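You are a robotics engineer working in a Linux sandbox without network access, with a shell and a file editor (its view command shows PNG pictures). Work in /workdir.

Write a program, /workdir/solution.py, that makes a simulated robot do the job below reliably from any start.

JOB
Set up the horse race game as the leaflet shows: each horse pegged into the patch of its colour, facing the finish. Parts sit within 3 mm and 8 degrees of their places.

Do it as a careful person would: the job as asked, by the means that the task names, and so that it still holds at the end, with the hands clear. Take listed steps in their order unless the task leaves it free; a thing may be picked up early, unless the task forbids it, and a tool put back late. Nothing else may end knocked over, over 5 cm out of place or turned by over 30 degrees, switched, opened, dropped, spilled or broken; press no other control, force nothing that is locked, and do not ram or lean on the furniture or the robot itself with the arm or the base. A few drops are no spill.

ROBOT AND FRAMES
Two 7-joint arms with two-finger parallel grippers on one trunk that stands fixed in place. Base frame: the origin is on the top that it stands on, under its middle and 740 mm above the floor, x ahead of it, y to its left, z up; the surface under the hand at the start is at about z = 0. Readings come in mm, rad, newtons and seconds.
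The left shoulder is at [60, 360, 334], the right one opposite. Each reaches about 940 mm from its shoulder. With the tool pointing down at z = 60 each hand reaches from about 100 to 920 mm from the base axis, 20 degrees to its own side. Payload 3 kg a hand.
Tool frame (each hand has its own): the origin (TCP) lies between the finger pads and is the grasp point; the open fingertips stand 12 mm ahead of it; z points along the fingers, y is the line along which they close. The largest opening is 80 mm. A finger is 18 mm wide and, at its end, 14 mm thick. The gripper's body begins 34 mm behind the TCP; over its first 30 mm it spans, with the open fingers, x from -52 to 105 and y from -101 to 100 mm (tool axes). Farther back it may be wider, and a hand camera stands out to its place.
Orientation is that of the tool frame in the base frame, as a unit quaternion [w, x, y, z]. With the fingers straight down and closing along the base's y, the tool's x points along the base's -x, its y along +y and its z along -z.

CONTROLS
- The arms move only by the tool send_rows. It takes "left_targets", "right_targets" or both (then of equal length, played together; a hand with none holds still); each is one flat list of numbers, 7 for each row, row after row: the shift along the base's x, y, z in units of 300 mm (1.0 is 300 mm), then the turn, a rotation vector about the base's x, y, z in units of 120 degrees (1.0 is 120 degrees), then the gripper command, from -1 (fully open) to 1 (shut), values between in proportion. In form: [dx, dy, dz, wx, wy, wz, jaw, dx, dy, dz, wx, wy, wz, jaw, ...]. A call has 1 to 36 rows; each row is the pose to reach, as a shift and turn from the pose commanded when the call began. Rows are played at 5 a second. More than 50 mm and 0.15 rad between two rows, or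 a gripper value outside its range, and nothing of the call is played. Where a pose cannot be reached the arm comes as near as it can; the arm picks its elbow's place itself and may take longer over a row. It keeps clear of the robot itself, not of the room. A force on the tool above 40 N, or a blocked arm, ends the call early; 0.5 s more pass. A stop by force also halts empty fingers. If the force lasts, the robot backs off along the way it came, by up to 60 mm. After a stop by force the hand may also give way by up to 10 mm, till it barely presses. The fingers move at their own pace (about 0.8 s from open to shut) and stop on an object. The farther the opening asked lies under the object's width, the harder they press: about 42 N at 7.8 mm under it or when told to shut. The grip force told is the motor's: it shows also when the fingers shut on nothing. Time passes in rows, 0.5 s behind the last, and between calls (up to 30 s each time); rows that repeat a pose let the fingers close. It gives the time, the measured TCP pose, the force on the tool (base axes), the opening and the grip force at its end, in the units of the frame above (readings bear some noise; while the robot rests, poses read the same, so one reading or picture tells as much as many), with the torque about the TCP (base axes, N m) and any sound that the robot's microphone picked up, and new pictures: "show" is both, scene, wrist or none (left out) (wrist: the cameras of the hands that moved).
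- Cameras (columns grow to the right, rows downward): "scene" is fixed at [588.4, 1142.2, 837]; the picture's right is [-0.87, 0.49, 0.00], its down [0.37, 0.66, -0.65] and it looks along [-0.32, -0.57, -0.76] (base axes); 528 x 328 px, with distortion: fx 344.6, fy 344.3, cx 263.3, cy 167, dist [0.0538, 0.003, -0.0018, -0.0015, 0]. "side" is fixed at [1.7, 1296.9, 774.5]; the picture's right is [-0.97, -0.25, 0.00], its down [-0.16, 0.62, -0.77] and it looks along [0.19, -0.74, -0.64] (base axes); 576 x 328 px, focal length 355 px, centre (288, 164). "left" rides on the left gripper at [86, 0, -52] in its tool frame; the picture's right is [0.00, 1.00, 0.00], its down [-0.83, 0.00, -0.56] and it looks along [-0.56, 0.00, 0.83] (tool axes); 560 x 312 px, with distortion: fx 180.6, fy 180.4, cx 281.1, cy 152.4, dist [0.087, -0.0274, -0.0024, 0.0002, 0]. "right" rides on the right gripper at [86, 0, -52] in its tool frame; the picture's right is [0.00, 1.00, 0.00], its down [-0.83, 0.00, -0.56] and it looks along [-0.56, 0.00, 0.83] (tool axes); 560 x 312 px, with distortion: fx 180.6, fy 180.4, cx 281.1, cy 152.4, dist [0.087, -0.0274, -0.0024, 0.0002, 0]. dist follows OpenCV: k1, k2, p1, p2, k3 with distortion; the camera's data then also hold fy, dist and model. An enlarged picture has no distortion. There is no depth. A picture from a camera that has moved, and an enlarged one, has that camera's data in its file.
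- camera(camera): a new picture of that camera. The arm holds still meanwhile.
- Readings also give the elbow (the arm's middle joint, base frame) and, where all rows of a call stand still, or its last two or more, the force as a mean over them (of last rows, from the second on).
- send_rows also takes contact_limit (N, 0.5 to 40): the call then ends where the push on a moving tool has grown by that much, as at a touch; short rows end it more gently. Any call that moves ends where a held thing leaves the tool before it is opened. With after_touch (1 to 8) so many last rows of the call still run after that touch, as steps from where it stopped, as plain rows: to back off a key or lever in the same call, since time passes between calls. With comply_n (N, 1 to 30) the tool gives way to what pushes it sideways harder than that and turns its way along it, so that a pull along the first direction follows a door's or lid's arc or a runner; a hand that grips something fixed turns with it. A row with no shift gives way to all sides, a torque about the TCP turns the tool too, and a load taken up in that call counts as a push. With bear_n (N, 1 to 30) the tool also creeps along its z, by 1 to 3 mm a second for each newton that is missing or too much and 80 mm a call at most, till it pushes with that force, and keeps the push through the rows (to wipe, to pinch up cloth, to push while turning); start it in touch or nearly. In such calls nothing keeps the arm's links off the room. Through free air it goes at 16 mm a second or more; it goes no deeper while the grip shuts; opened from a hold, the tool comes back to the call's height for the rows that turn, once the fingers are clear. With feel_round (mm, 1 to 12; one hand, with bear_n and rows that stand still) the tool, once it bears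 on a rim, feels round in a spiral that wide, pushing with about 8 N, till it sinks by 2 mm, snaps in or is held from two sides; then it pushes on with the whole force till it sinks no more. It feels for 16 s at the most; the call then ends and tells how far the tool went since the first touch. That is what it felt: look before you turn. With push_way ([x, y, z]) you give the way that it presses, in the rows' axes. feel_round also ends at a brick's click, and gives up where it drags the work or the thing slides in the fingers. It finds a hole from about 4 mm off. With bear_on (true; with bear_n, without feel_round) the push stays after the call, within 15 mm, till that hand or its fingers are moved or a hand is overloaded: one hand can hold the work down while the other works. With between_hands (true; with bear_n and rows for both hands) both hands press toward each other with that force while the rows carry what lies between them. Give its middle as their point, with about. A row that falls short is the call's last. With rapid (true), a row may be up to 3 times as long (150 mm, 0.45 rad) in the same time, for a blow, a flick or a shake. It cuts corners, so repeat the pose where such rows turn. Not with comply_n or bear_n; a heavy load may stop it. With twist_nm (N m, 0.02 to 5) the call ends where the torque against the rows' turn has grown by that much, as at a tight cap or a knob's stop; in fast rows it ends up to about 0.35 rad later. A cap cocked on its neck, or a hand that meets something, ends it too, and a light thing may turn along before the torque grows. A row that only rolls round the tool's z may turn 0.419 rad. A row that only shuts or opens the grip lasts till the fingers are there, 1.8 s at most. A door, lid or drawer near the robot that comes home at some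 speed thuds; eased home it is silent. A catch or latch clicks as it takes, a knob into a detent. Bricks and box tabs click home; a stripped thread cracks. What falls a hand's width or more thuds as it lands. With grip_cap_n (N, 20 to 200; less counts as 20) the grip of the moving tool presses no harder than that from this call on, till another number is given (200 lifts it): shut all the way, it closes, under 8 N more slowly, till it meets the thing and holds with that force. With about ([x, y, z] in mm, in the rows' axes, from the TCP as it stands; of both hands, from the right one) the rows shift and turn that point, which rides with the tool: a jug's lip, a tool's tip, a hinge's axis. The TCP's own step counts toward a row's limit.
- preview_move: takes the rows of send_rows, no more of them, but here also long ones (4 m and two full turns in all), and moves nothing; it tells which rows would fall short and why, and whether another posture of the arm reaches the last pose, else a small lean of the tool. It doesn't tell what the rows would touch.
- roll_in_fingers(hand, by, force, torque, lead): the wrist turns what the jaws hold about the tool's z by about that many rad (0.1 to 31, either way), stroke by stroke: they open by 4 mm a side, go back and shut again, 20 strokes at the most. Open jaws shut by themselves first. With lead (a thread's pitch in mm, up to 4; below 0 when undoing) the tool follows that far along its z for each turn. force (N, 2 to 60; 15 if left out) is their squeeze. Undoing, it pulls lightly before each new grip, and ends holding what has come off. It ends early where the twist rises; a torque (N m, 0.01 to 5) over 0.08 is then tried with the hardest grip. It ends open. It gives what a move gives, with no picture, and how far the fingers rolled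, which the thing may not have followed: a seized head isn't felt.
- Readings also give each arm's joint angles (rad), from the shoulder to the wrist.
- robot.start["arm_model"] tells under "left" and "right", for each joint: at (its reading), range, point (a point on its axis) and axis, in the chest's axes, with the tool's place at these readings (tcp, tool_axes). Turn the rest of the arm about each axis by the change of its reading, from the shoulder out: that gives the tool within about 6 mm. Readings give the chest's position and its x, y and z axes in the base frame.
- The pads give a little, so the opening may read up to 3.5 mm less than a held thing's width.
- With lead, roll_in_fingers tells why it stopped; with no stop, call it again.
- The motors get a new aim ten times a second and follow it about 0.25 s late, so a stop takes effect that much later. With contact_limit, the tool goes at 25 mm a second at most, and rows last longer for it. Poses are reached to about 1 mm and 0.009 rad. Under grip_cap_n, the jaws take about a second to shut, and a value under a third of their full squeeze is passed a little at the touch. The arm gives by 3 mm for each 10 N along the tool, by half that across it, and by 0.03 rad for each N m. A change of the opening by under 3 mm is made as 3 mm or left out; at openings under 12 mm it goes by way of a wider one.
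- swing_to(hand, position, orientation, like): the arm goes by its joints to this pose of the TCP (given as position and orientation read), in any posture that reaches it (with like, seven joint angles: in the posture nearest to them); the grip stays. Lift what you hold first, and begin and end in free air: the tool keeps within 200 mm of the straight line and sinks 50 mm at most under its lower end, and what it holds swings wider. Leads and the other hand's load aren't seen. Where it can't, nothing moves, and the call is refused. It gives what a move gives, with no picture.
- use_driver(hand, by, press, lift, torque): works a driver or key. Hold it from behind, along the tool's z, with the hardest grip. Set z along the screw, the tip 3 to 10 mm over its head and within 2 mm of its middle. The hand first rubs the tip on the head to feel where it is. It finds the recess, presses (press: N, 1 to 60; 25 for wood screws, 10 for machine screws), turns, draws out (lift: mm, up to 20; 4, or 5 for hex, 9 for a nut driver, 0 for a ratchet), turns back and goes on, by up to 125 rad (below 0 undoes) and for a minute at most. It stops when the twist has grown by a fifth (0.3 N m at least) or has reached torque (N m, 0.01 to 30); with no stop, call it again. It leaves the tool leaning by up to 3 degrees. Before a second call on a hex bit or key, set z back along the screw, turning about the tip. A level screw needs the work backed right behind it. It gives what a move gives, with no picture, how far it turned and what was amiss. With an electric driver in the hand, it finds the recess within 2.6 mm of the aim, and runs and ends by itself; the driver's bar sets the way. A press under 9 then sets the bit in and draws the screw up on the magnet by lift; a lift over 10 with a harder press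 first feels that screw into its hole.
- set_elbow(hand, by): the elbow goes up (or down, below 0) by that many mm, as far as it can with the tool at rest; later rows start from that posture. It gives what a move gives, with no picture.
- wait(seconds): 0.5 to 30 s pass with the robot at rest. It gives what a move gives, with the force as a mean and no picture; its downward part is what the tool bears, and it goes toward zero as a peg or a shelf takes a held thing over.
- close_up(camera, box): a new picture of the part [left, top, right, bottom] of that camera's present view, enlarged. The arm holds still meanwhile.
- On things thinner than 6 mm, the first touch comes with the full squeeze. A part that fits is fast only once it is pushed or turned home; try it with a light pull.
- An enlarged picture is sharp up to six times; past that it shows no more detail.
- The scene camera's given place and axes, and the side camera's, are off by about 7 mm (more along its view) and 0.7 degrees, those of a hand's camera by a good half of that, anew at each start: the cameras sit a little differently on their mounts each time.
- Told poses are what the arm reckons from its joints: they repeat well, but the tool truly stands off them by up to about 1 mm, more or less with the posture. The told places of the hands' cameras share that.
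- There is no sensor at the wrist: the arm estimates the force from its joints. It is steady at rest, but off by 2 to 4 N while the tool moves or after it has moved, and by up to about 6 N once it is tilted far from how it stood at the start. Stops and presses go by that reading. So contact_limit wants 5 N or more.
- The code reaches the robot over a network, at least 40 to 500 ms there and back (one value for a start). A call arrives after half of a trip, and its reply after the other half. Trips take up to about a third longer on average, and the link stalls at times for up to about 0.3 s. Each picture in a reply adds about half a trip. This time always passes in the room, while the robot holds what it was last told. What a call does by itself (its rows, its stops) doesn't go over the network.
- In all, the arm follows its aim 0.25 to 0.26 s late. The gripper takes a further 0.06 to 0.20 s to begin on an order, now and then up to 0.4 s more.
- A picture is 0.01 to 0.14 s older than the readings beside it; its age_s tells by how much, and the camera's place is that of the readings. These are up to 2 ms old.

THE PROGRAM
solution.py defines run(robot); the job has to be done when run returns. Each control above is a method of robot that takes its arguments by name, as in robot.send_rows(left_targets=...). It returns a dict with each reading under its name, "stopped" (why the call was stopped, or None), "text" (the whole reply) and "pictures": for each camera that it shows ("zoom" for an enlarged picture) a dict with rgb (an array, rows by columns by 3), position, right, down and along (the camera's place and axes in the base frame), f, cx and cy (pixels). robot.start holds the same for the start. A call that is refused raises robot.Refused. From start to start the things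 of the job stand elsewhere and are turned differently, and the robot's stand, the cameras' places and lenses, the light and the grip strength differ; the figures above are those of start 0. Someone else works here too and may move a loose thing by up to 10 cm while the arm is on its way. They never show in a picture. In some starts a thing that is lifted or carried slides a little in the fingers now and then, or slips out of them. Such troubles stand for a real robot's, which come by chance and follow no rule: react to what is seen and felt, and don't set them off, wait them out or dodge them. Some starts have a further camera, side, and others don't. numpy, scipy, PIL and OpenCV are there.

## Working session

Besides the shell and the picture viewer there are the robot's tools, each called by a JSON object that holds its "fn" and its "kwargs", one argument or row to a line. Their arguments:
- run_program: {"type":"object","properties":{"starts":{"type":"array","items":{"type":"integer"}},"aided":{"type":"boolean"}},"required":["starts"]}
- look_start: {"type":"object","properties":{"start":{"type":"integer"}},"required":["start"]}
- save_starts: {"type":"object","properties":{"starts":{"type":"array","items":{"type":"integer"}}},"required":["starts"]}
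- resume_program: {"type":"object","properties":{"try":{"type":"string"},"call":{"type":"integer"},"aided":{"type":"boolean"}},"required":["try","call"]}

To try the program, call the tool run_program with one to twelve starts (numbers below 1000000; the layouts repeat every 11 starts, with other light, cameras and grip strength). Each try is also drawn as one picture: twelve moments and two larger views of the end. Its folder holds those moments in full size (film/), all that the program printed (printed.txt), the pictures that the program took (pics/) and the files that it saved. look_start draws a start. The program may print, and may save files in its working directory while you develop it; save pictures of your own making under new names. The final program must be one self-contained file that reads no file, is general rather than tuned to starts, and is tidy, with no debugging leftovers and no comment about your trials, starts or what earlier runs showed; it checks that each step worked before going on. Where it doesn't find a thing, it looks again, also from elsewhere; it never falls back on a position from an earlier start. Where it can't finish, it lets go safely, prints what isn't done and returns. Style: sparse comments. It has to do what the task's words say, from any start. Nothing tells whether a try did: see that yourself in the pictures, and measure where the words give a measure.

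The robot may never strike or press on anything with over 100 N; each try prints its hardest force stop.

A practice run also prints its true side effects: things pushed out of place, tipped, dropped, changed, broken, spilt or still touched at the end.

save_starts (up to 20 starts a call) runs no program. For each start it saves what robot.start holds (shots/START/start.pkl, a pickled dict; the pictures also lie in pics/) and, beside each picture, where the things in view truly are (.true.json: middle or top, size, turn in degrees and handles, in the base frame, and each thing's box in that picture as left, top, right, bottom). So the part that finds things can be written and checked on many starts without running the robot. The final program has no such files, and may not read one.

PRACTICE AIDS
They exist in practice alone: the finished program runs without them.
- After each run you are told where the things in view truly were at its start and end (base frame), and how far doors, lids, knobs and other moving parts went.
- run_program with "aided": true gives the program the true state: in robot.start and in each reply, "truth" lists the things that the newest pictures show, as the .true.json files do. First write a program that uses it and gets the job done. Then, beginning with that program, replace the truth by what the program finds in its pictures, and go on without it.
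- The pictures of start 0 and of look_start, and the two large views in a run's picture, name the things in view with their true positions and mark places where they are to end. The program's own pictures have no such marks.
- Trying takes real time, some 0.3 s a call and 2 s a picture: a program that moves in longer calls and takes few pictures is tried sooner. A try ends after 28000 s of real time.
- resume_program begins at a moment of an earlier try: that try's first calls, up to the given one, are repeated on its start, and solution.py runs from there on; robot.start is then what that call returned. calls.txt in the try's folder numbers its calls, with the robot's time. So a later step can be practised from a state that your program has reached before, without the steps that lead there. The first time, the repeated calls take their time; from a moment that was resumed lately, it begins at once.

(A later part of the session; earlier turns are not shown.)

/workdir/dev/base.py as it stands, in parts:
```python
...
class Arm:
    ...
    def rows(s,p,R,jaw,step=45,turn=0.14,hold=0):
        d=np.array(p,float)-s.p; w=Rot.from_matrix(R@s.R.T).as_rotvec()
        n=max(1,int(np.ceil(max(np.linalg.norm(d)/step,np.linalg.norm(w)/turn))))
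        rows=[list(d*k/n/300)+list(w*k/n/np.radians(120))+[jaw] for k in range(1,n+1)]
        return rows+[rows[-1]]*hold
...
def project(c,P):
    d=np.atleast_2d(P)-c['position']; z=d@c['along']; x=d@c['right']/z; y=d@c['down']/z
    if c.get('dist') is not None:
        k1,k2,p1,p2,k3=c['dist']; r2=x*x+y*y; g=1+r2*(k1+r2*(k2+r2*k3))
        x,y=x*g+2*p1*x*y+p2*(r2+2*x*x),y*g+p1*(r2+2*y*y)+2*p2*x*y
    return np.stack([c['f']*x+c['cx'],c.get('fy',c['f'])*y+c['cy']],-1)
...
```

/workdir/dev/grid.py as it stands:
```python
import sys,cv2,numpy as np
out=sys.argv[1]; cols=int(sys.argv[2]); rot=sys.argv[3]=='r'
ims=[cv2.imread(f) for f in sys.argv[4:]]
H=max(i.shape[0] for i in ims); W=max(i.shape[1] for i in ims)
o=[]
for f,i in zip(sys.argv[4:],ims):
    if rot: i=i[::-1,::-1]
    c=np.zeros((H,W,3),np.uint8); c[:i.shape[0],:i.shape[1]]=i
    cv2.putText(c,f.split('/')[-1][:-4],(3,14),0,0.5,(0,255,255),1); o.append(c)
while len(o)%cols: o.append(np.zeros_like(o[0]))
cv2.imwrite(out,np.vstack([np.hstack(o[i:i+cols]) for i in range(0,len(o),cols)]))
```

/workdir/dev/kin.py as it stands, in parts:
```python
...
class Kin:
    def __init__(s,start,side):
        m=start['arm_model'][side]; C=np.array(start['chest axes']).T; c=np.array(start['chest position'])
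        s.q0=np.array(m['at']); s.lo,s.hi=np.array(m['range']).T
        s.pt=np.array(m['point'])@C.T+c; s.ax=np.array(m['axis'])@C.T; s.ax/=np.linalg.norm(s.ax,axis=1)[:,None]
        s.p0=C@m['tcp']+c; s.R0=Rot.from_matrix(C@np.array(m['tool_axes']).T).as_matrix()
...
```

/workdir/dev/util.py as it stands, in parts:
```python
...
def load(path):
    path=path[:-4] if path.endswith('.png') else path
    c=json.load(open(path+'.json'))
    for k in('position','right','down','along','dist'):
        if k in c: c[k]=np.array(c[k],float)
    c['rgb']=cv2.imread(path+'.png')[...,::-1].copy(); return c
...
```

```bash
cd /workdir; R=$(ls -d runs/* | tail -1); cat $R/log.txt; cat $R/printed.txt | cut -c1-300; python3 dev/grid.py dev/g.png 3 r $(ls $R/pics/*.png | tail -n +5)
```

```text
[0.2, 0, 0] [0.5 0.1 0.4] [349.7 100.3 100. ] [-0.002  0.004  0.004] [-0.8, 1.0, -1.3] 57.5
[0.2, 0, 0] [ 0.7 -0.1  0. ] [350.4 100.2 100. ] [0.    0.004 0.004] [-0.4, 0.7, -1.1] 58.6
[0.2, 0, 0] [ 0.  -0.1  0. ] [350.4 100.1 100. ] [0.    0.004 0.004] [-0.5, 0.7, -1.2] 59.8
[0.2, 0, 0] [0. 0. 0.] [350.4 100.1 100. ] [0.    0.004 0.004] [-0.5, 0.7, -1.2] 60.8
[-0.5, 0, 0] [0. 0. 0.] [350.4 100.1 100. ] [0.    0.004 0.004] [-0.4, 0.8, -1.1] 61.9
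[-0.5, 0, 0] [0. 0. 0.] [350.4 100.1 100. ] [0.    0.004 0.004] [-0.5, 0.7, -1.1] 62.9
[-0.5, 0, 0] [-1.1  0.2 -0.2] [349.3 100.3  99.8] [0.    0.004 0.004] [-0.2, 0.3, -1.7] 64.1
[0, 0.3, 0] [0.1 0.  0. ] [349.4 100.3  99.8] [0.    0.004 0.004] [-0.2, 0.2, -1.7] 65.1
[0, 0.3, 0] [0. 0. 0.] [349.4 100.3  99.8] [0.    0.004 0.004] [-0.1, 0.1, -1.7] 66.2
[0, 0.3, 0] [0. 0. 0.] [349.4 100.3  99.8] [0.    0.004 0.004] [-0.2, 0.2, -1.8] 67.3
[0, 0.3, 0] [0.2 1.1 0. ] [349.6 101.4  99.8] [-0.002  0.004  0.004] [0.1, -0.2, -2.2] 68.5
[0, -1, 0] [-0.3 -1.3 -0.2] [349.3 100.1  99.6] [0.    0.004 0.004] [-0.4, 0.2, -2.0] 69.7
[0, -1, 0] [ 0.  -0.8  0.2] [349.3  99.3  99.8] [0.    0.004 0.004] [0.2, 0.3, -2.1] 70.8
[0, 0, -5] [ 0.2 -0.2 -4.1] [349.5  99.1  95.7] [-0.002  0.004  0.004] [-0.3, -1.5, -1.2] 71.8
[0, 0, -5] [-0.2  0.3 -5.9] [349.3  99.4  89.8] [0.    0.004 0.004] [-1.0, -0.6, -0.5] 72.9
[0, 0, -5] [ 0.2 -0.1 -4.8] [349.5  99.3  85. ] [-0.002  0.004  0.004] [-1.6, -0.7, -0.7] 74.0
[0, 0, 5] [-0.2  0.   4.9] [349.3  99.3  89.9] [0.    0.004 0.004] [-0.1, -0.3, -1.6] 75.1
[0, 0, 5] [0.1 0.2 4.9] [349.4  99.5  94.8] [-0.002  0.004  0.004] [-0.4, -0.1, -1.6] 76.3
[0, 0, 0] [ 0.   0.  -0.1] [349.4  99.5  94.7] [-0.002  0.004  0.004] [-0.4, -0.2, -1.6] 77.3
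[0, 0, 0] [0.  0.  0.1] [349.4  99.5  94.8] [-0.002  0.004  0.004] [-0.4, -0.3, -1.5] 78.5
post 14.1 [0.7, 0.6, -1.6]
post back [ 415.4 -249.5   80.7] stopped in row 1 (right hand): the force on the tool changed by as much as was asked; the commanded pose now lies on the row's line, as far along as the tool got [0.2, 0.6, -0.8]
Traceback (most recent call last):
  File "solution.py", line 120, in run
    show('beam',[273,-408],-4,18,90,5,[(DOWN,0),(rx(60)@DOWN,-5)])
    ~~~~^^^^^^^^^^^^^^^^^^^^^^^^^^^^^^^^^^^^^^^^^^^^^^^^^^^^^^^^^^
  File "solution.py", line 109, in show
    swing(a,[p[0],p[1],200],R); a.go(width=30); a.go([p[0],p[1],z],R,step=20); r=a.go(width=0,hold=1); print(tag,r['right_grip_width'],r['right_force'],file=out)
    ~~~~~^^^^^^^^^^^^^^^^^^^^^
  File "solution.py", line 88, in swing
    arm.take(robot.swing_to(hand=arm.side,position=[float(v) for v in p],orientation=matq(R),like=[float(v) for v in q[0]]))
             ~~~~~~~~~~~~~~^^^^^^^^^^^^^^^^^^^^^^^^^^^^^^^^^^^^^^^^^^^^^^^^^^^^^^^^^^^^^^^^^^^^^^^^^^^^^^^^^^^^^^^^^^^^^^^^
Refused: it found no way there; nothing moved
```

View /workdir/dev/g.png

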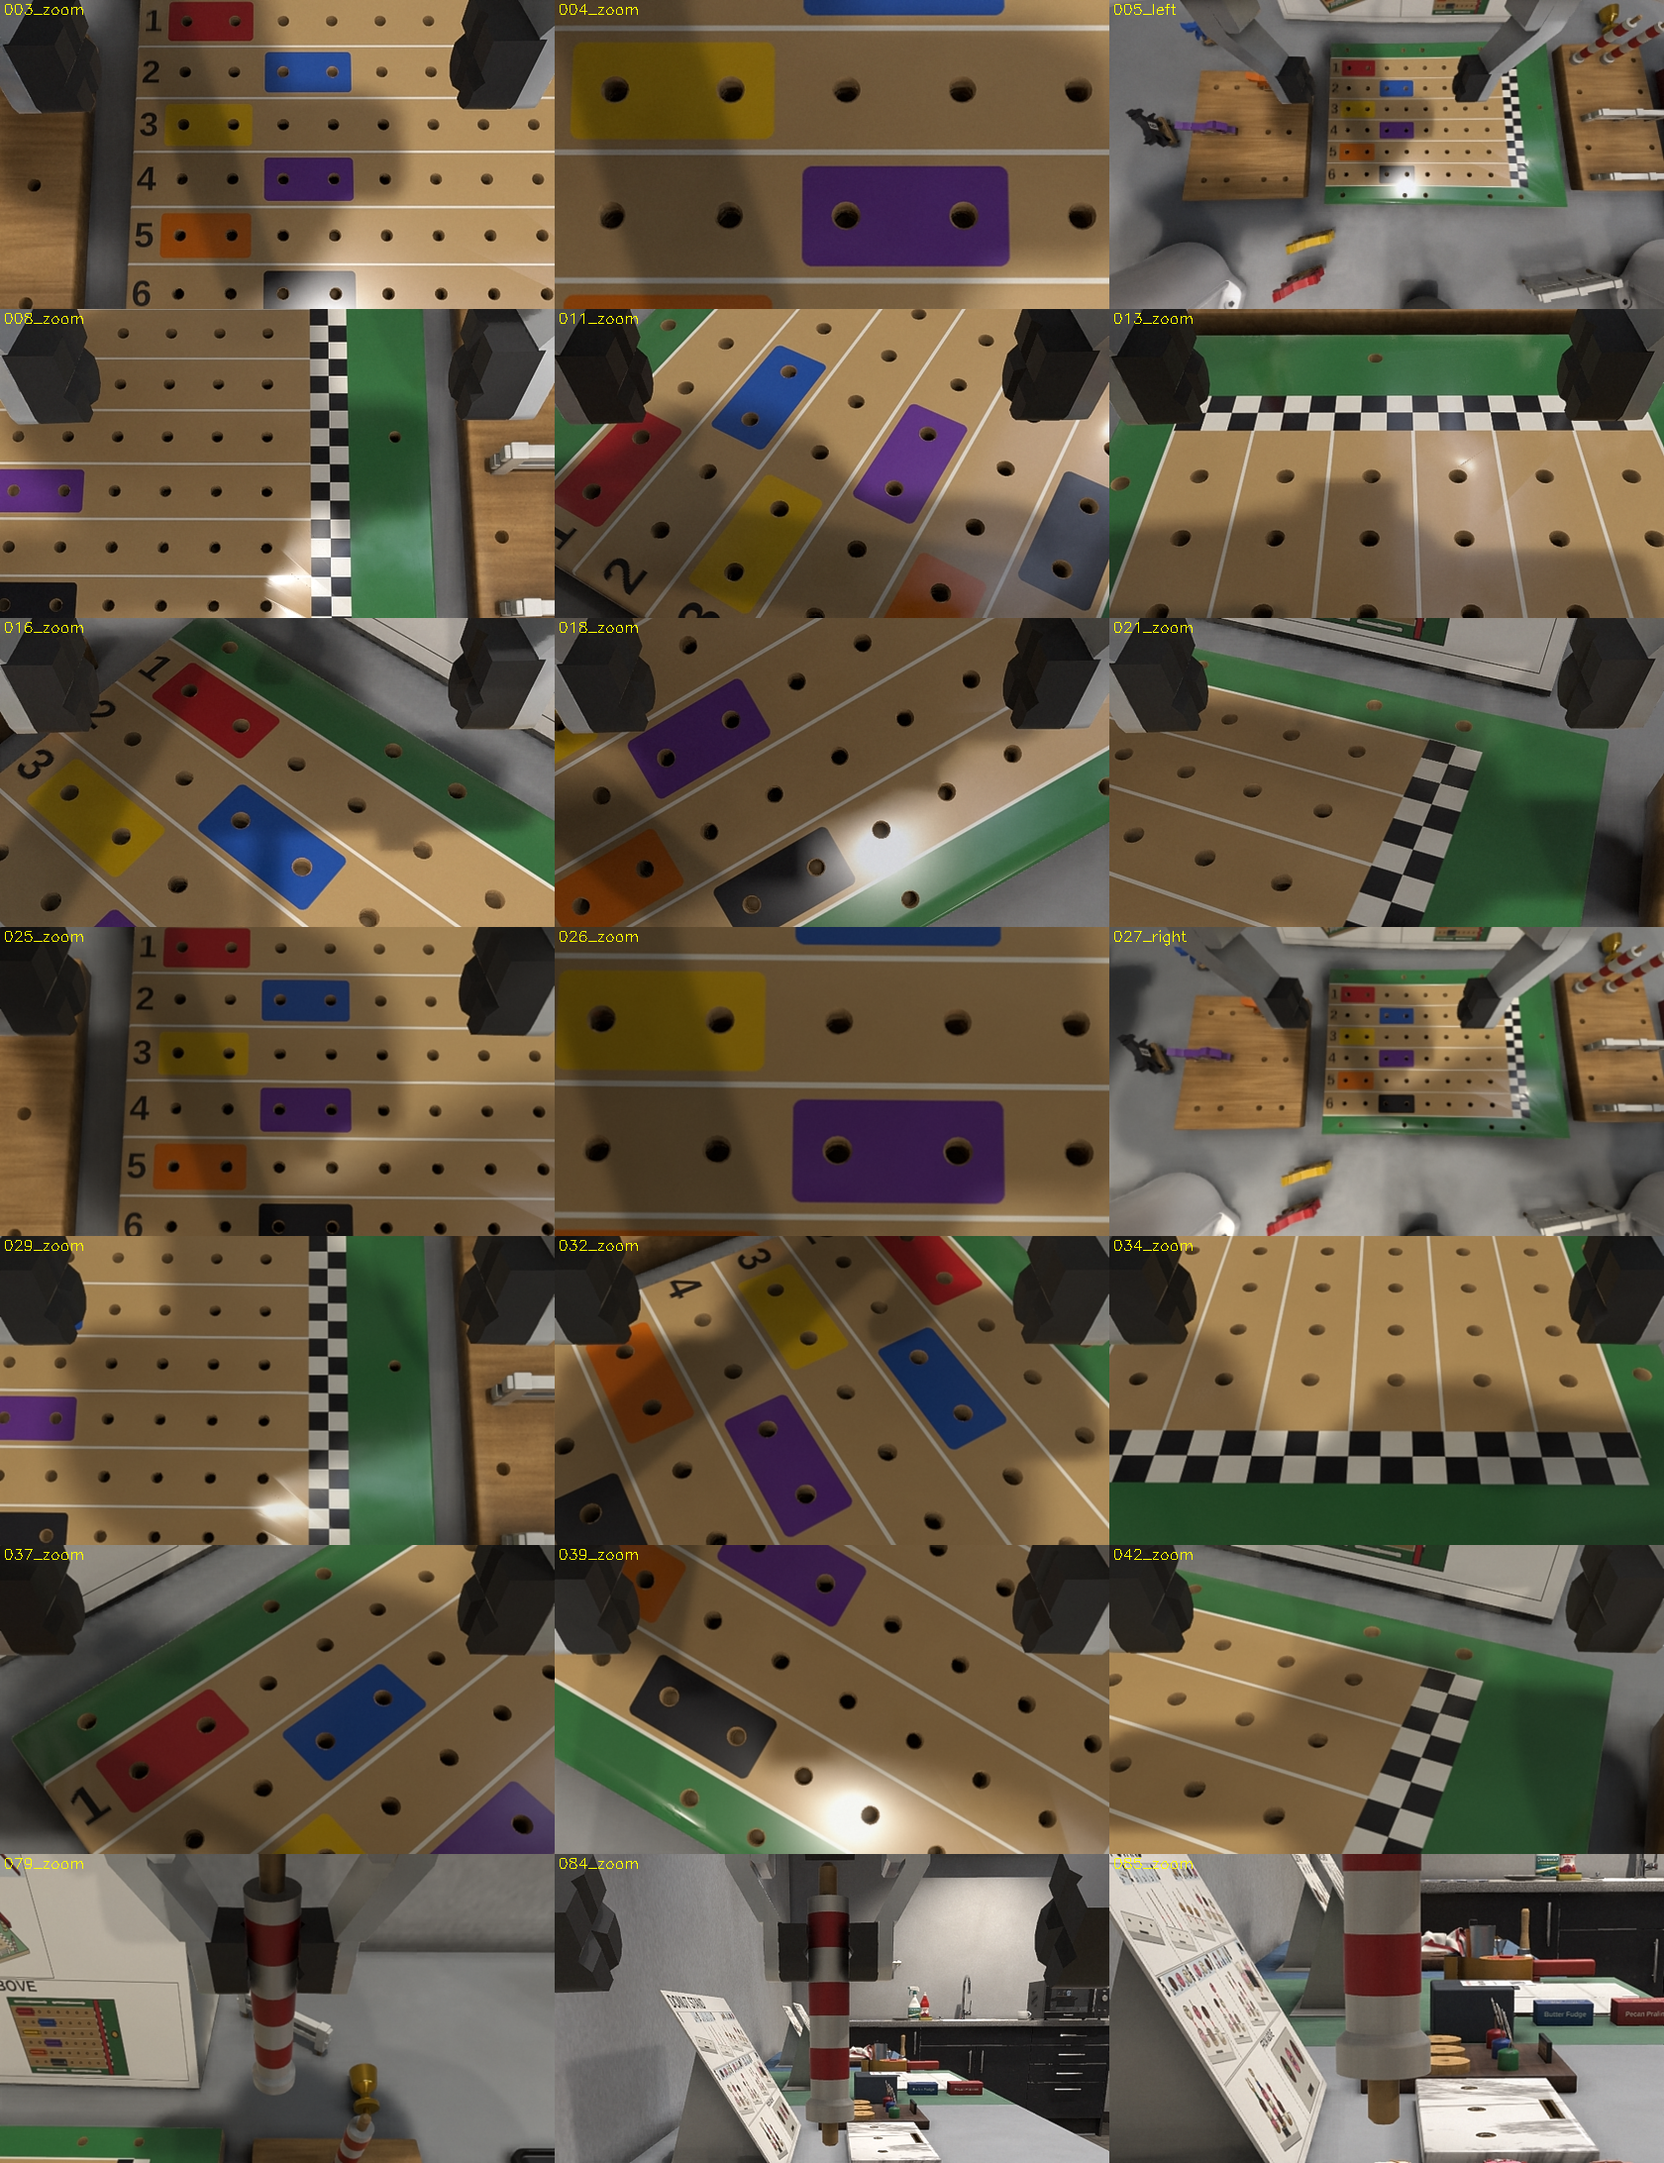

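```bash
mkdir -p /workdir/src; cd /workdir; cat > src/a_geometry.py <<'E'
"""Sets up the horse race game: horses, fences, cup, posts and beam, in the leaflet's order."""
import itertools
from collections import namedtuple

import cv2
import numpy as np
from scipy.optimize import least_squares
from scipy.spatial.transform import Rotation

# ---------------------------------------------------------------- geometry (mm, 4x4 poses)

EYE = np.eye(4)


def unit(v):
    v = np.asarray(v, float)
    return v / np.maximum(np.linalg.norm(v, axis=-1, keepdims=True), 1e-9)


def pose(R=np.eye(3), p=(0, 0, 0)):
    T = np.eye(4)
    T[:3, :3], T[:3, 3] = R, p
    return T


def shift(x=0.0, y=0.0, z=0.0):
    return pose(p=(x, y, z))


def turn(axis, degrees):
    return pose(Rotation.from_euler(axis, degrees, degrees=True).as_matrix())


def twist(v):
    return pose(Rotation.from_rotvec(v[3:]).as_matrix(), v[:3])


def untwist(T):
    return np.r_[T[:3, 3], Rotation.from_matrix(T[:3, :3]).as_rotvec()]


def inv(T):
    return np.linalg.inv(T)


def apply(T, X):
    return X @ np.swapaxes(T[..., :3, :3], -1, -2) + (T[..., None, :3, 3] if T.ndim > 2 else T[:3, 3])


def frame(y, z, p):
    return pose(np.column_stack([np.cross(y, z), y, z]), p)


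def heading(v):
    return np.degrees(np.arctan2(v[1], v[0]))


def angle(a, b):
    return np.degrees(np.arccos(np.clip(unit(a) @ unit(b), -1, 1)))


def lattice(*axes):
    return np.stack(np.meshgrid(*axes, indexing="ij"), -1).reshape(-1, len(axes)).astype(float)


def span(lo, hi, step):
    return np.linspace(lo, hi, max(2, int(np.ceil((hi - lo) / step)) + 1))


class Box:
    def __init__(self, lo, hi, T=EYE):
        lo, hi = np.array(lo, float), np.array(hi, float)
        self.T, self.half = T @ shift(*(lo + hi) / 2), (hi - lo) / 2

    def at(self, T):
        return Box(-self.half, self.half, T @ self.T)

    def local(self, X):
        return (X - self.T[:3, 3]) @ self.T[:3, :3]

    def distance(self, X):
        d = np.abs(self.local(X)) - self.half
        return np.linalg.norm(np.maximum(d, 0), axis=-1) + np.minimum(d.max(-1), 0)

    def hides(self, X, eye):
        start = self.local(eye)
        ray = self.local(X) - start + 1e-9
        a, b = (-self.half - start) / ray, (self.half - start) / ray
        enter, leave = np.minimum(a, b).max(-1), np.maximum(a, b).min(-1)
        return (enter < leave) & (enter < 0.995) & (leave > 0)

    def skin(self, step):
        X = lattice(*(span(-h, h, step) for h in self.half))
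        return apply(self.T, X[(np.abs(X) > self.half - 1e-6).any(1)])

E
cat > dev/boardfit.py <<'E'
import sys,glob; sys.path.insert(0,'/workdir/dev')
from util import load,rect,gridimg,gam
exec(open('/workdir/src/a_geometry.py').read())
np.set_printoptions(precision=3,suppress=True,linewidth=200)
def camT(c):
    return pose(Rotation.from_matrix(np.column_stack([c['right'],c['down'],c['along']])).as_matrix(),c['position'])
def proj(c,T,X):
    d=apply(inv(T),X); return d[:,:2]/d[:,2:]*c['f']+[c['cx'],c['cy']]
P=dict(x0=-148,pitch=32,r=3.6,lw=.75,pl=28,pw=14,c0=104,c1=116,c2=128)
def model():
    E=[]
    def seg(a,b,tag,sign):
        a,b=np.array(a,float),np.array(b,float); n=max(2,int(np.linalg.norm(b-a)/2)); t=unit(b-a)
        for s in (np.arange(n)+.5)/n: E.append((a+(b-a)*s,np.array([t[1],-t[0]]),tag,sign))
    for i,y in enumerate(range(-108,109,36)):
        seg((-175,y-P['lw']),(100,y-P['lw']),f'line{y}-',1); seg((-175,y+P['lw']),(100,y+P['lw']),f'line{y}+',-1)
    for k,(x,y) in enumerate([(-132,90),(-68,54),(-132,18),(-68,-18),(-132,-54),(-68,-90)]):
        for s in(-1,1):
            seg((x-24,y+s*P['pw']),(x+24,y+s*P['pw']),f'patch{k}y{s}',0); seg((x+s*P['pl'],y+10),(x+s*P['pl'],y-10),f'patch{k}x{s}',0)
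    for j in range(18):
        y=-108+12*j
        for k in('c0','c1','c2'): seg((P[k],y+10),(P[k],y+2),k,0)
        if j: 
            seg((106,y),(114,y),'cy',0); seg((118,y),(126,y),'cy',0)
    holes=[(-148+32*i,y) for i in range(8) for y in range(-90,91,36)]+[(x,y) for x in(-152,-56,-24,72,116) for y in(-122,122)]+[(158,18)]
    for h in holes:
        for a in np.arange(16)*np.pi/8:
            n=np.array([np.cos(a),np.sin(a)]); E.append((h+P['r']*n,n,f'hole{h}',0))
    return np.array([[*e[0],0] for e in E]),np.array([[*e[1],0] for e in E]),np.array([e[2] for e in E]),np.array([e[3] for e in E])
X,N,TAG,SG=model()
def measure(c,T,sig):
    im=cv2.GaussianBlur(c['rgb'].astype(np.float32),(0,0),.6)
    gx=cv2.Sobel(im,-1,1,0)/8; gy=cv2.Sobel(im,-1,0,1)/8
    uv=proj(c,T,X); t=unit(proj(c,T,X+np.cross(N,[0,0,1])*.1)-uv); n=np.stack([t[:,1],-t[:,0]],1); dn=proj(c,T,X+N)-uv; sc=(dn*n).sum(1); n*=np.sign(sc)[:,None]; sc=abs(sc)
    ok=(uv>3).all(1)&(uv<[556,308]).all(1)
    s=np.arange(-int(3*sig)-2,int(3*sig)+3)*1.; q=(uv[:,None]+s[None,:,None]*n[:,None]).astype(np.float32)
    g=cv2.remap(gx,q[...,0],q[...,1],1)*n[:,None,:1]+cv2.remap(gy,q[...,0],q[...,1],1)*n[:,None,1:]
    r=np.linalg.norm(g,axis=2); r=np.where(SG[:,None]!=0,np.maximum(0,-SG[:,None]*g.sum(2)/1.7),r)
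    a,b,cc=r[:,:-2],r[:,1:-1],r[:,2:]; pk=(b>a)&(b>=cc); off=s[1:-1]+.5*(a-cc)/np.minimum(a-2*b+cc,-1e-6)
    w=pk*b**2/(b**2+64)*np.exp(-np.where(pk,off,0)**2/2/sig**2)*ok[:,None]; W=w.sum(1)
    return uv,n,(w*np.where(pk,off,0)).sum(1)/(W+1e-9),W**2/(W**2+.1),sc
def fit(c,T):
    for sig in (10,10,6,6,4,4,2,2,1,1,1,.7,.7):
        uv,n,r,w,sc=measure(c,T,sig)
        J=np.stack([((proj(c,twist(np.eye(6)[k]*e)@T,X)-uv)*n).sum(1)/e for k,e in enumerate([.01]*3+[1e-5]*3)],1)
        d=np.linalg.solve((J.T*w)@J+np.diag([1,1,1,1e5,1e5,1e5])*sig**2*.3,(J.T*w)@r); T=twist(d)@T
    return T,measure(c,T,1.2)
if __name__=='__main__':
    B=shift(318,-27,22)@turn('z',-90); D='/workdir/runs/009_start10/pics/'; res={}
    for side,ids in (('left',[3,8,11,13,16,18,21,4]),('right',[25,29,32,34,37,39,42,26])):
        M=EYE; rows=[]
        for i in ids:
            c=load(D+f'{i:03d}_zoom'); T0=inv(B)@camT(c); T,(uv,n,r,w,sc)=fit(c,T0@M)
            if i in(3,25): M=inv(T0)@T
            rows.append((camT(c),T)); print(side,i,untwist(inv(T0)@T)*[1,1,1,57.3,57.3,57.3],'rms',np.sqrt((w*r*r).sum()/w.sum()),w.sum().round())
            for t in np.unique(TAG):
                m=(TAG==t)&(w>.5)&(sc>1.2)
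                if m.sum()>7: res.setdefault(t,[]).append((N[m,:2],r[m]/sc[m]))
        def f(v):
            Bv=B@twist(v[6:]); return np.concatenate([(apply(Tc@twist(v[:6]),p)-apply(Bv@T,p)).ravel() for Tc,T in rows[:-1] for p in [np.array([[0,0,100],[60,0,200],[-60,0,200],[0,50,200.]])]])
        o=least_squares(f,np.zeros(12)); print('mount',o.x[:6]*[1,1,1,57.3,57.3,57.3],'board',o.x[6:]*[1,1,1,57.3,57.3,57.3]); print(o.fun.reshape(-1,4,3).mean(1))
    for t,v in res.items():
        n=np.vstack([a for a,b in v]); r=np.concatenate([b for a,b in v])
        if t.startswith('hole'):
            h=eval(t[4:]); s=np.linalg.lstsq(np.c_[n,np.ones(len(n))],r,rcond=None)[0]
            if abs(h[1])>100 or h[1]==18 or h[0]==-148: print(t,s,len(r))
        else: print(t,np.median(r).round(2),n[0],len(r),end='; ')
E
python3 dev/boardfit.py
```

```text
left 3 [-0.863 -0.333 -2.32  -0.04   0.401  0.117] rms 0.24281403857143757 1997.0
left 8 [-0.967  1.133 -2.3   -0.052  0.396  0.115] rms 0.2890094487916583 1587.0
left 11 [-2.171 -1.108 -2.595 -0.023  0.43   0.111] rms 0.2359142939893558 1417.0
left 13 [-1.506 -0.838 -2.524 -0.041  0.494  0.097] rms 0.23565672092008938 983.0
left 16 [-0.923  0.2   -1.961 -0.137  0.493  0.142] rms 0.2669559078973987 969.0
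left 18 [-1.225  0.202 -2.209 -0.012  0.288  0.109] rms 0.28373161682460174 1016.0
left 21 [-1.673  0.587 -1.72  -0.16   0.619  0.181] rms 0.3176573900235664 666.0
left 4 [-1.153 -1.124 -1.793 -0.186  0.441  0.107] rms 0.34257883125875377 677.0
mount [-1.561  0.116 -2.912 -0.1    0.391  0.528] board [ 0.838 -0.087  0.741  0.068  0.085 -0.414]
[[ 0.145 -0.29  -0.1  ]
 [-0.116 -0.176 -0.039]
 [ 0.205 -0.051 -0.028]
 [-0.037  0.183  0.267]
 [-0.113  0.103 -0.107]
 [-0.05   0.07   0.015]
 [-0.034  0.162 -0.008]]
right 25 [-1.171  0.912  4.887 -0.3    0.062 -0.333] rms 0.3037499893490529 1946.0
right 29 [-1.279  2.207  4.774 -0.287  0.091 -0.348] rms 0.3125454819474268 1494.0
right 32 [-0.613  1.368  4.772 -0.419  0.061 -0.35 ] rms 0.2701082311568681 1329.0
right 34 [-2.63   1.565  5.142 -0.392  0.115 -0.335] rms 0.2279114657657245 1299.0
right 37 [-1.362  0.123  4.739 -0.304  0.184 -0.254] rms 0.24146418904818953 961.0
right 39 [-1.173  1.255  5.016 -0.298 -0.023 -0.367] rms 0.2932476853055774 961.0
right 42 [-1.484  2.195  5.278 -0.318  0.28  -0.261] rms 0.31259163641056825 646.0
right 26 [-1.423  0.761  5.18  -0.314  0.102 -0.343] rms 0.3502596938979844 648.0
mount [-1.089  1.216  4.676 -0.359  0.012  0.094] board [ 0.525 -0.103  0.201  0.016  0.057 -0.439]
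[[-0.076 -0.02   0.021]
 [-0.001 -0.004 -0.092]
 [ 0.105 -0.146 -0.312]
 [-0.156  0.006  0.05 ]
 [-0.061 -0.015  0.24 ]
 [ 0.103  0.079  0.158]
 [ 0.087  0.1   -0.064]]
hole(-116, 18) [0.042 0.047 0.027] 110
hole(-148, -18) [ 0.092  0.071 -0.065] 64
hole(-148, -54) [ 0.068 -0.12  -0.15 ] 57
hole(-148, -90) [ 0.211 -0.347 -0.376] 30
hole(-148, 18) [0.054 0.112 0.029] 112
hole(-148, 54) [0.017 0.03  0.033] 94
hole(-148, 90) [ 0.085 -0.116 -0.185] 79
hole(-20, 18) [ 0.002 -0.043  0.001] 139
hole(-52, 18) [0.016 0.006 0.032] 158
hole(-84, 18) [ 0.038 -0.069 -0.011] 150
hole(12, 18) [ 0.022 -0.021  0.035] 151
hole(44, 18) [ 0.014 -0.029  0.03 ] 127
hole(76, 18) [ 0.016 -0.058 -0.004] 122
line-36+ -0.05 [ 0. -1.] 1029; line-36- 0.08 [ 0. -1.] 1033; line-72+ -0.05 [ 0. -1.] 825; line-72- 0.03 [ 0. -1.] 807; line0+ -0.08 [ 0. -1.] 1126; line0- 0.06 [ 0. -1.] 1121; line36+ -0.13 [ 0. -1.] 1038; line36- 0.02 [ 0. -1.] 1032; line72+ -0.08 [ 0. -1.] 933; line72- 0.02 [ 0. -1.] 921; patch0x-1 -0.05 [-1. -0.] 49; patch0x1 -0.04 [-1. -0.] 59; patch0y-1 0.07 [ 0. -1.] 143; patch1x-1 -0.02 [-1. -0.] 60; patch1x1 -0.07 [-1. -0.] 60; patch1y-1 0.09 [ 0. -1.] 192; patch1y1 0.06 [ 0. -1.] 144; patch2x-1 -0.03 [-1. -0.] 60; patch2x1 -0.03 [-1. -0.] 78; patch2y-1 0.18 [ 0. -1.] 176; patch2y1 0.1 [ 0. -1.] 178; patch3x-1 0.0 [-1. -0.] 70; patch3x1 -0.06 [-1. -0.] 100; patch3y-1 0.03 [ 0. -1.] 234; patch3y1 -0.02 [ 0. -1.] 233; patch4x-1 -0.03 [-1. -0.] 20; patch4x1 -0.06 [-1. -0.] 60; patch4y-1 0.05 [ 0. -1.] 87; patch4y1 -0.01 [ 0. -1.] 155; patch5x-1 -0.02 [-1. -0.] 38; patch5x1 -0.08 [-1. -0.] 37; patch5y1 0.04 [ 0. -1.] 172; c0 0.16 [-1. -0.] 337; c1 0.01 [-1. -0.] 317; c2 -0.1 [-1. -0.] 312; cy 0.05 [ 0. -1.] 621; hole(158, 18) [-0.009  0.363  0.053] 44
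hole(-56, 122) [-0.137  0.031  0.054] 48
line108+ -0.09 [ 0. -1.] 474; line108- 0.12 [ 0. -1.] 475; patch0y1 0.02 [ 0. -1.] 83; patch5y-1 0.1 [ 0. -1.] 49; hole(72, 122) [-0.135  0.148  0.32 ] 61
hole(-152, 122) [0.05  0.219 0.175] 32
hole(-24, 122) [-0.096  0.149  0.057] 42
hole(-24, -122) [-0.049 -0.012 -0.037] 32
line-108+ -0.11 [ 0. -1.] 128; line-108- 0.03 [ 0. -1.] 141; hole(116, 122) [-0.199 -0.034  0.154] 32
hole(-56, -122) [-0.044  0.109 -0.069] 16
```

```bash
cd /workdir; cat > src/c_kinematics.py <<'E'

# ---------------------------------------------------------------- arm and hand shapes

LINKS = [(0, 0, 0), (0, 0, -90), (0, 316, 90), (82.5, 0, 90), (-82.5, 384, -90), (0, 0, 90), (88, 207, 90)]
JOINT_SIGNS = {"left": [-1, 1, -1, -1, -1, -1, -1], "right": [1, 1, 1, -1, 1, -1, 1]}
JOINT_ZEROS = np.array([0, 0, 0, 0, 0, np.pi, np.pi])
SWIVELS = np.radians([0, 180] + [s * a for a in (3, 7, 12, 19, 28, 40, 55, 70, 88, 108, 130, 155) for s in (1, -1)])
# Balls round the links: frame, centre, radius.
BALLS = np.array([
    (0, 0, 0, -105, 66), (1, 0, 0, 0, 62), (1, 0, 0, 72, 62), (1, 0, 0, -72, 62),
    (2, 0, 0, -215, 66), (2, 0, 0, -145, 58), (2, 15, 0, -75, 62),
    (3, 0, 0, 55, 60), (3, 0, 0, -55, 60), (4, 0, 0, -290, 62), (4, 0, 0, -215, 58),
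    (4, 0, 45, -150, 45), (4, 0, 85, -85, 38), (4, 0, 78, 0, 56), (5, 0, 0, 0, 55),
    (6, 0, 0, -250, 50), (6, 0, 0, -200, 48), (6, 0, 0, -150, 48)], float)
FOREARM, WRIST = 9, 13
PALM = [Box((-20, -102, -110), (21, 102, -40)), Box((-17, -96, -42), (17, 96, -34)),
        Box((-53, -17, -85), (-20, 17, -45)), Box((-14, -13, -28), (14, 13, 1), shift(86, 0, -52) @ turn("y", -34)),
        Box((20, -6, -98), (80, 6, -68)), Box((-36, -50, -152), (36, 92, -110))]
DOWNWARD = turn("y", 180)


def fingers(width):
    w = width / 2
    halves = [((-9, w, -6), (9, w + 15, 12)), ((-10, w + 9, -15), (10, w + 21, -6)),
              ((-11, w + 10, -34), (11, w + 27, -15))]
    return [Box(lo, hi, turn("z", a)) for lo, hi in halves for a in (0, 180)]


PALM_POINTS = np.vstack([b.skin(s) for b, s in zip(PALM, (13, 9, 16, 14, 20, 30))])
PALM_CORNERS = np.vstack([b.skin(36) for b in PALM])


def hand_points(width, fine=True):
    if fine:
        return np.vstack([PALM_POINTS] + [b.skin(6.5) for b in fingers(width)])
    return np.vstack([PALM_CORNERS] + [b.skin(20) for b in fingers(width)])


def dot(a, b):
    return (a * b).sum(-1)


class Chain:
    """Forward and inverse kinematics of one arm, in the joint angles that the robot tells."""

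    def __init__(self, start, side):
        model = start["arm_model"][side]
        self.shoulder = np.array(start["chest position"]) + model["point"][0]
        self.low, self.high = np.array(model["range"]).T
        self.signs = np.array(JOINT_SIGNS[side])

    def frames(self, q):
        q = np.atleast_2d(q) * self.signs + JOINT_ZEROS
        T, out = shift(*self.shoulder), []
        for (a, d, alpha), t in zip(LINKS, q.T):
            Z = np.tile(shift(z=d), (len(t), 1, 1))
            Z[:, 0, 0], Z[:, 0, 1], Z[:, 1, 0], Z[:, 1, 1] = np.cos(t), -np.sin(t), np.sin(t), np.cos(t)
            ca, sa = np.cos(np.radians(alpha)), np.sin(np.radians(alpha))
            T = T @ np.array([[1, 0, 0, a], [0, ca, -sa, 0], [0, sa, ca, 0], [0, 0, 0, 1]]) @ Z
            out.append(T)
        return np.stack(out, 1)

    def balls(self, frames):
        F = frames[:, BALLS[:, 0].astype(int)]
        return (F[..., :3, :3] @ BALLS[:, 1:4, None])[..., 0] + F[..., :3, 3]

    def postures(self, T):
        """All sampled postures for tool poses T (n, 4, 4): (n, k, 7), nan where there is none."""
        x7, y7, z7, p = (T[:, None, :3, i] for i in range(4))
        out = (p - 207 * z7 - self.shoulder) * [1, 1, 0]
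        out = unit(out) + [0, 0, -1] * dot(unit(out), z7)[..., None]
        q7 = np.arctan2(-dot(out, y7), dot(out, x7)) + np.tile(SWIVELS, 4)
        bend, flip = (np.repeat(s, len(SWIVELS)) for s in ([1, -1, 1, -1], [1, 1, -1, -1]))
        cos, sin = (lambda a: np.cos(a)[..., None]), (lambda a: np.sin(a)[..., None])
        x6, y6 = x7 * cos(q7) - y7 * sin(q7), -z7
        D = self.shoulder - (p - 207 * z7 - 88 * x6)
        upper, lower, lean = np.hypot(82.5, 316), np.hypot(82.5, 384), np.arctan2(384, -82.5)
        with np.errstate(invalid="ignore"):
            inner = np.arccos((upper ** 2 + lower ** 2 - dot(D, D)) / (2 * upper * lower))
            q4 = inner - lean - np.arctan2(316, -82.5)
            across, along = upper * np.cos(lean - inner) + 82.5, upper * np.sin(lean - inner) - 384
            dx, dy = dot(D, x6), dot(D, y6)
            q6 = np.arctan2(dx, dy) + bend * np.arccos(along / np.hypot(dx, dy))
            z5, x5 = x6 * sin(q6) + y6 * cos(q6), x6 * cos(q6) - y6 * sin(q6)
            x4 = (D - along[..., None] * z5) / across[..., None]
            q5 = np.arctan2(-dot(x5, np.cross(x4, z5)), dot(x5, x4))
            x3, z3 = x4 * cos(q4) - z5 * sin(q4), x4 * sin(q4) + z5 * cos(q4)
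            q2, q1 = flip * np.arccos(z3[..., 2]), np.arctan2(flip * z3[..., 1], flip * z3[..., 0])
            c1, s1 = np.cos(q1), np.sin(q1)
            q3 = np.arctan2(x3[..., 1] * c1 - x3[..., 0] * s1,
                            (x3[..., 0] * c1 + x3[..., 1] * s1) * np.cos(q2) - x3[..., 2] * np.sin(q2))
            q = (np.stack([q1, q2, q3, q4, q5, q6, q7], -1) - JOINT_ZEROS) * self.signs
            q = (q - self.low) % (2 * np.pi) + self.low
            q[~(self.slack(q) > 0.03).all(-1)] = np.nan
        return q

    def slack(self, q):
        return np.minimum(q - self.low, self.high - q)

    def strain(self, q):
        """How awkward postures are; infinite for none."""
        near_end = np.maximum(0, 1 - self.slack(q) / [.4, .3, .4, .2, .4, .3, .35]) ** 2
        stretched = np.maximum(0, 1.05 - q[..., 3]) ** 2 * 12
        cost = 2 * near_end.sum(-1) + stretched + q ** 2 @ [.05, .1, .5, 0, .3, 0, 0]
        return np.where(np.isnan(cost), np.inf, cost)

E
cat > dev/t_kin.py <<'E'
import pickle,sys,time; sys.path.insert(0,'/workdir/dev')
from util import project
exec(open('/workdir/src/a_geometry.py').read()); exec(open('/workdir/src/c_kinematics.py').read())
np.set_printoptions(precision=3,suppress=True,linewidth=200)
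ims=[]
for s in (0,3,10,7):
    d=pickle.load(open(f'shots/{s}/start.pkl','rb')); c=d['pictures']['scene']; im=cv2.resize(c['rgb'],None,fx=1.5,fy=1.5)
    for side in('left','right'):
        ch=Chain(d,side); q=np.array(d[side+'_joint angles']); F=ch.frames(q); T=F[0,6]
        Q=ch.postures(T[None])[0]; ok=~np.isnan(Q[:,0]); err=np.abs(ch.frames(Q[ok])[:,6]-T).max()
        k=np.argmin(ch.strain(Q)); print(side,T[:3,3]-d[side+'_position'],ok.sum(),err,q,Q[k],k)
        B=ch.balls(F)[0]
        for b,r in zip(B,BALLS[:,4]):
            u=project(c,b)[0]*1.5; z=(b-c['position'])@c['along']
            if z>50: cv2.circle(im,(int(u[0]),int(u[1])),int(r*c['f']/z*1.5),(255,0,0),1)
        for u in project(c,apply(T,hand_points(80,False)))*1.5: cv2.circle(im,(int(u[0]),int(u[1])),1,(0,255,0),-1)
    ims.append(im)
print(len(hand_points(20)),len(hand_points(20,False)))
t=time.time(); ch.postures(np.tile(T,(500,1,1))); print(time.time()-t)
cv2.imwrite('dev/g.png',np.vstack([np.hstack(ims[:2]),np.hstack(ims[2:])])[...,::-1])
E
python3 dev/t_kin.py
```

```text
left [ 0.228  0.221 -0.185] 21 9.094947017729282e-13 [-1.501 -0.333 -0.049  2.543 -0.019  0.93  -1.534] [-1.383 -0.337 -0.164  2.543 -0.067  0.932 -1.497] 81
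right [ 0.607 -1.383 -1.04 ] 15 1.9326762412674725e-12 [ 0.663  0.323  0.103  1.695 -0.037  1.127  0.777] [ 0.755  0.321 -0.001  1.695 -0.     1.127  0.754] 26
left [ 0.701 -0.041  0.454] 25 6.821210263296962e-13 [ 0.093 -0.447  0.026  2.555  0.012  1.031  0.11 ] [ 0.119 -0.447  0.001  2.555 -0.001  1.031  0.12 ] 78
right [ 0.064 -0.111 -0.846] 25 2.1225332602625713e-10 [0.431 0.002 0.087 2.082 0.    1.059 0.518] [0.469 0.002 0.049 2.082 0.    1.059 0.518] 26
left [ 0.089 -0.79   0.362] 25 5.7980287238024175e-12 [-0.031 -0.024  0.417  2.283  0.012  0.878  0.377] [ 0.371 -0.022  0.016  2.283 -0.     0.878  0.386] 78
right [-0.312  0.104 -0.384] 25 1.375610736431554e-11 [ 0.086  0.028  0.052  2.203 -0.002  0.911  0.138] [ 0.141  0.028 -0.003  2.203 -0.     0.911  0.137] 26
left [ 0.597 -0.09   0.256] 23 3.979039320256561e-13 [-0.337 -0.552 -0.003  2.674 -0.002  1.019 -0.339] [-0.34  -0.552  0.     2.674 -0.     1.019 -0.341] 78
right [-0.239 -0.024  0.335] 16 5.400124791776761e-13 [ 0.625  0.483  0.084  1.606 -0.045  1.056  0.723] [ 0.695  0.482 -0.     1.606 -0.     1.055  0.697] 26
1110 216
0.14275050163269043
```

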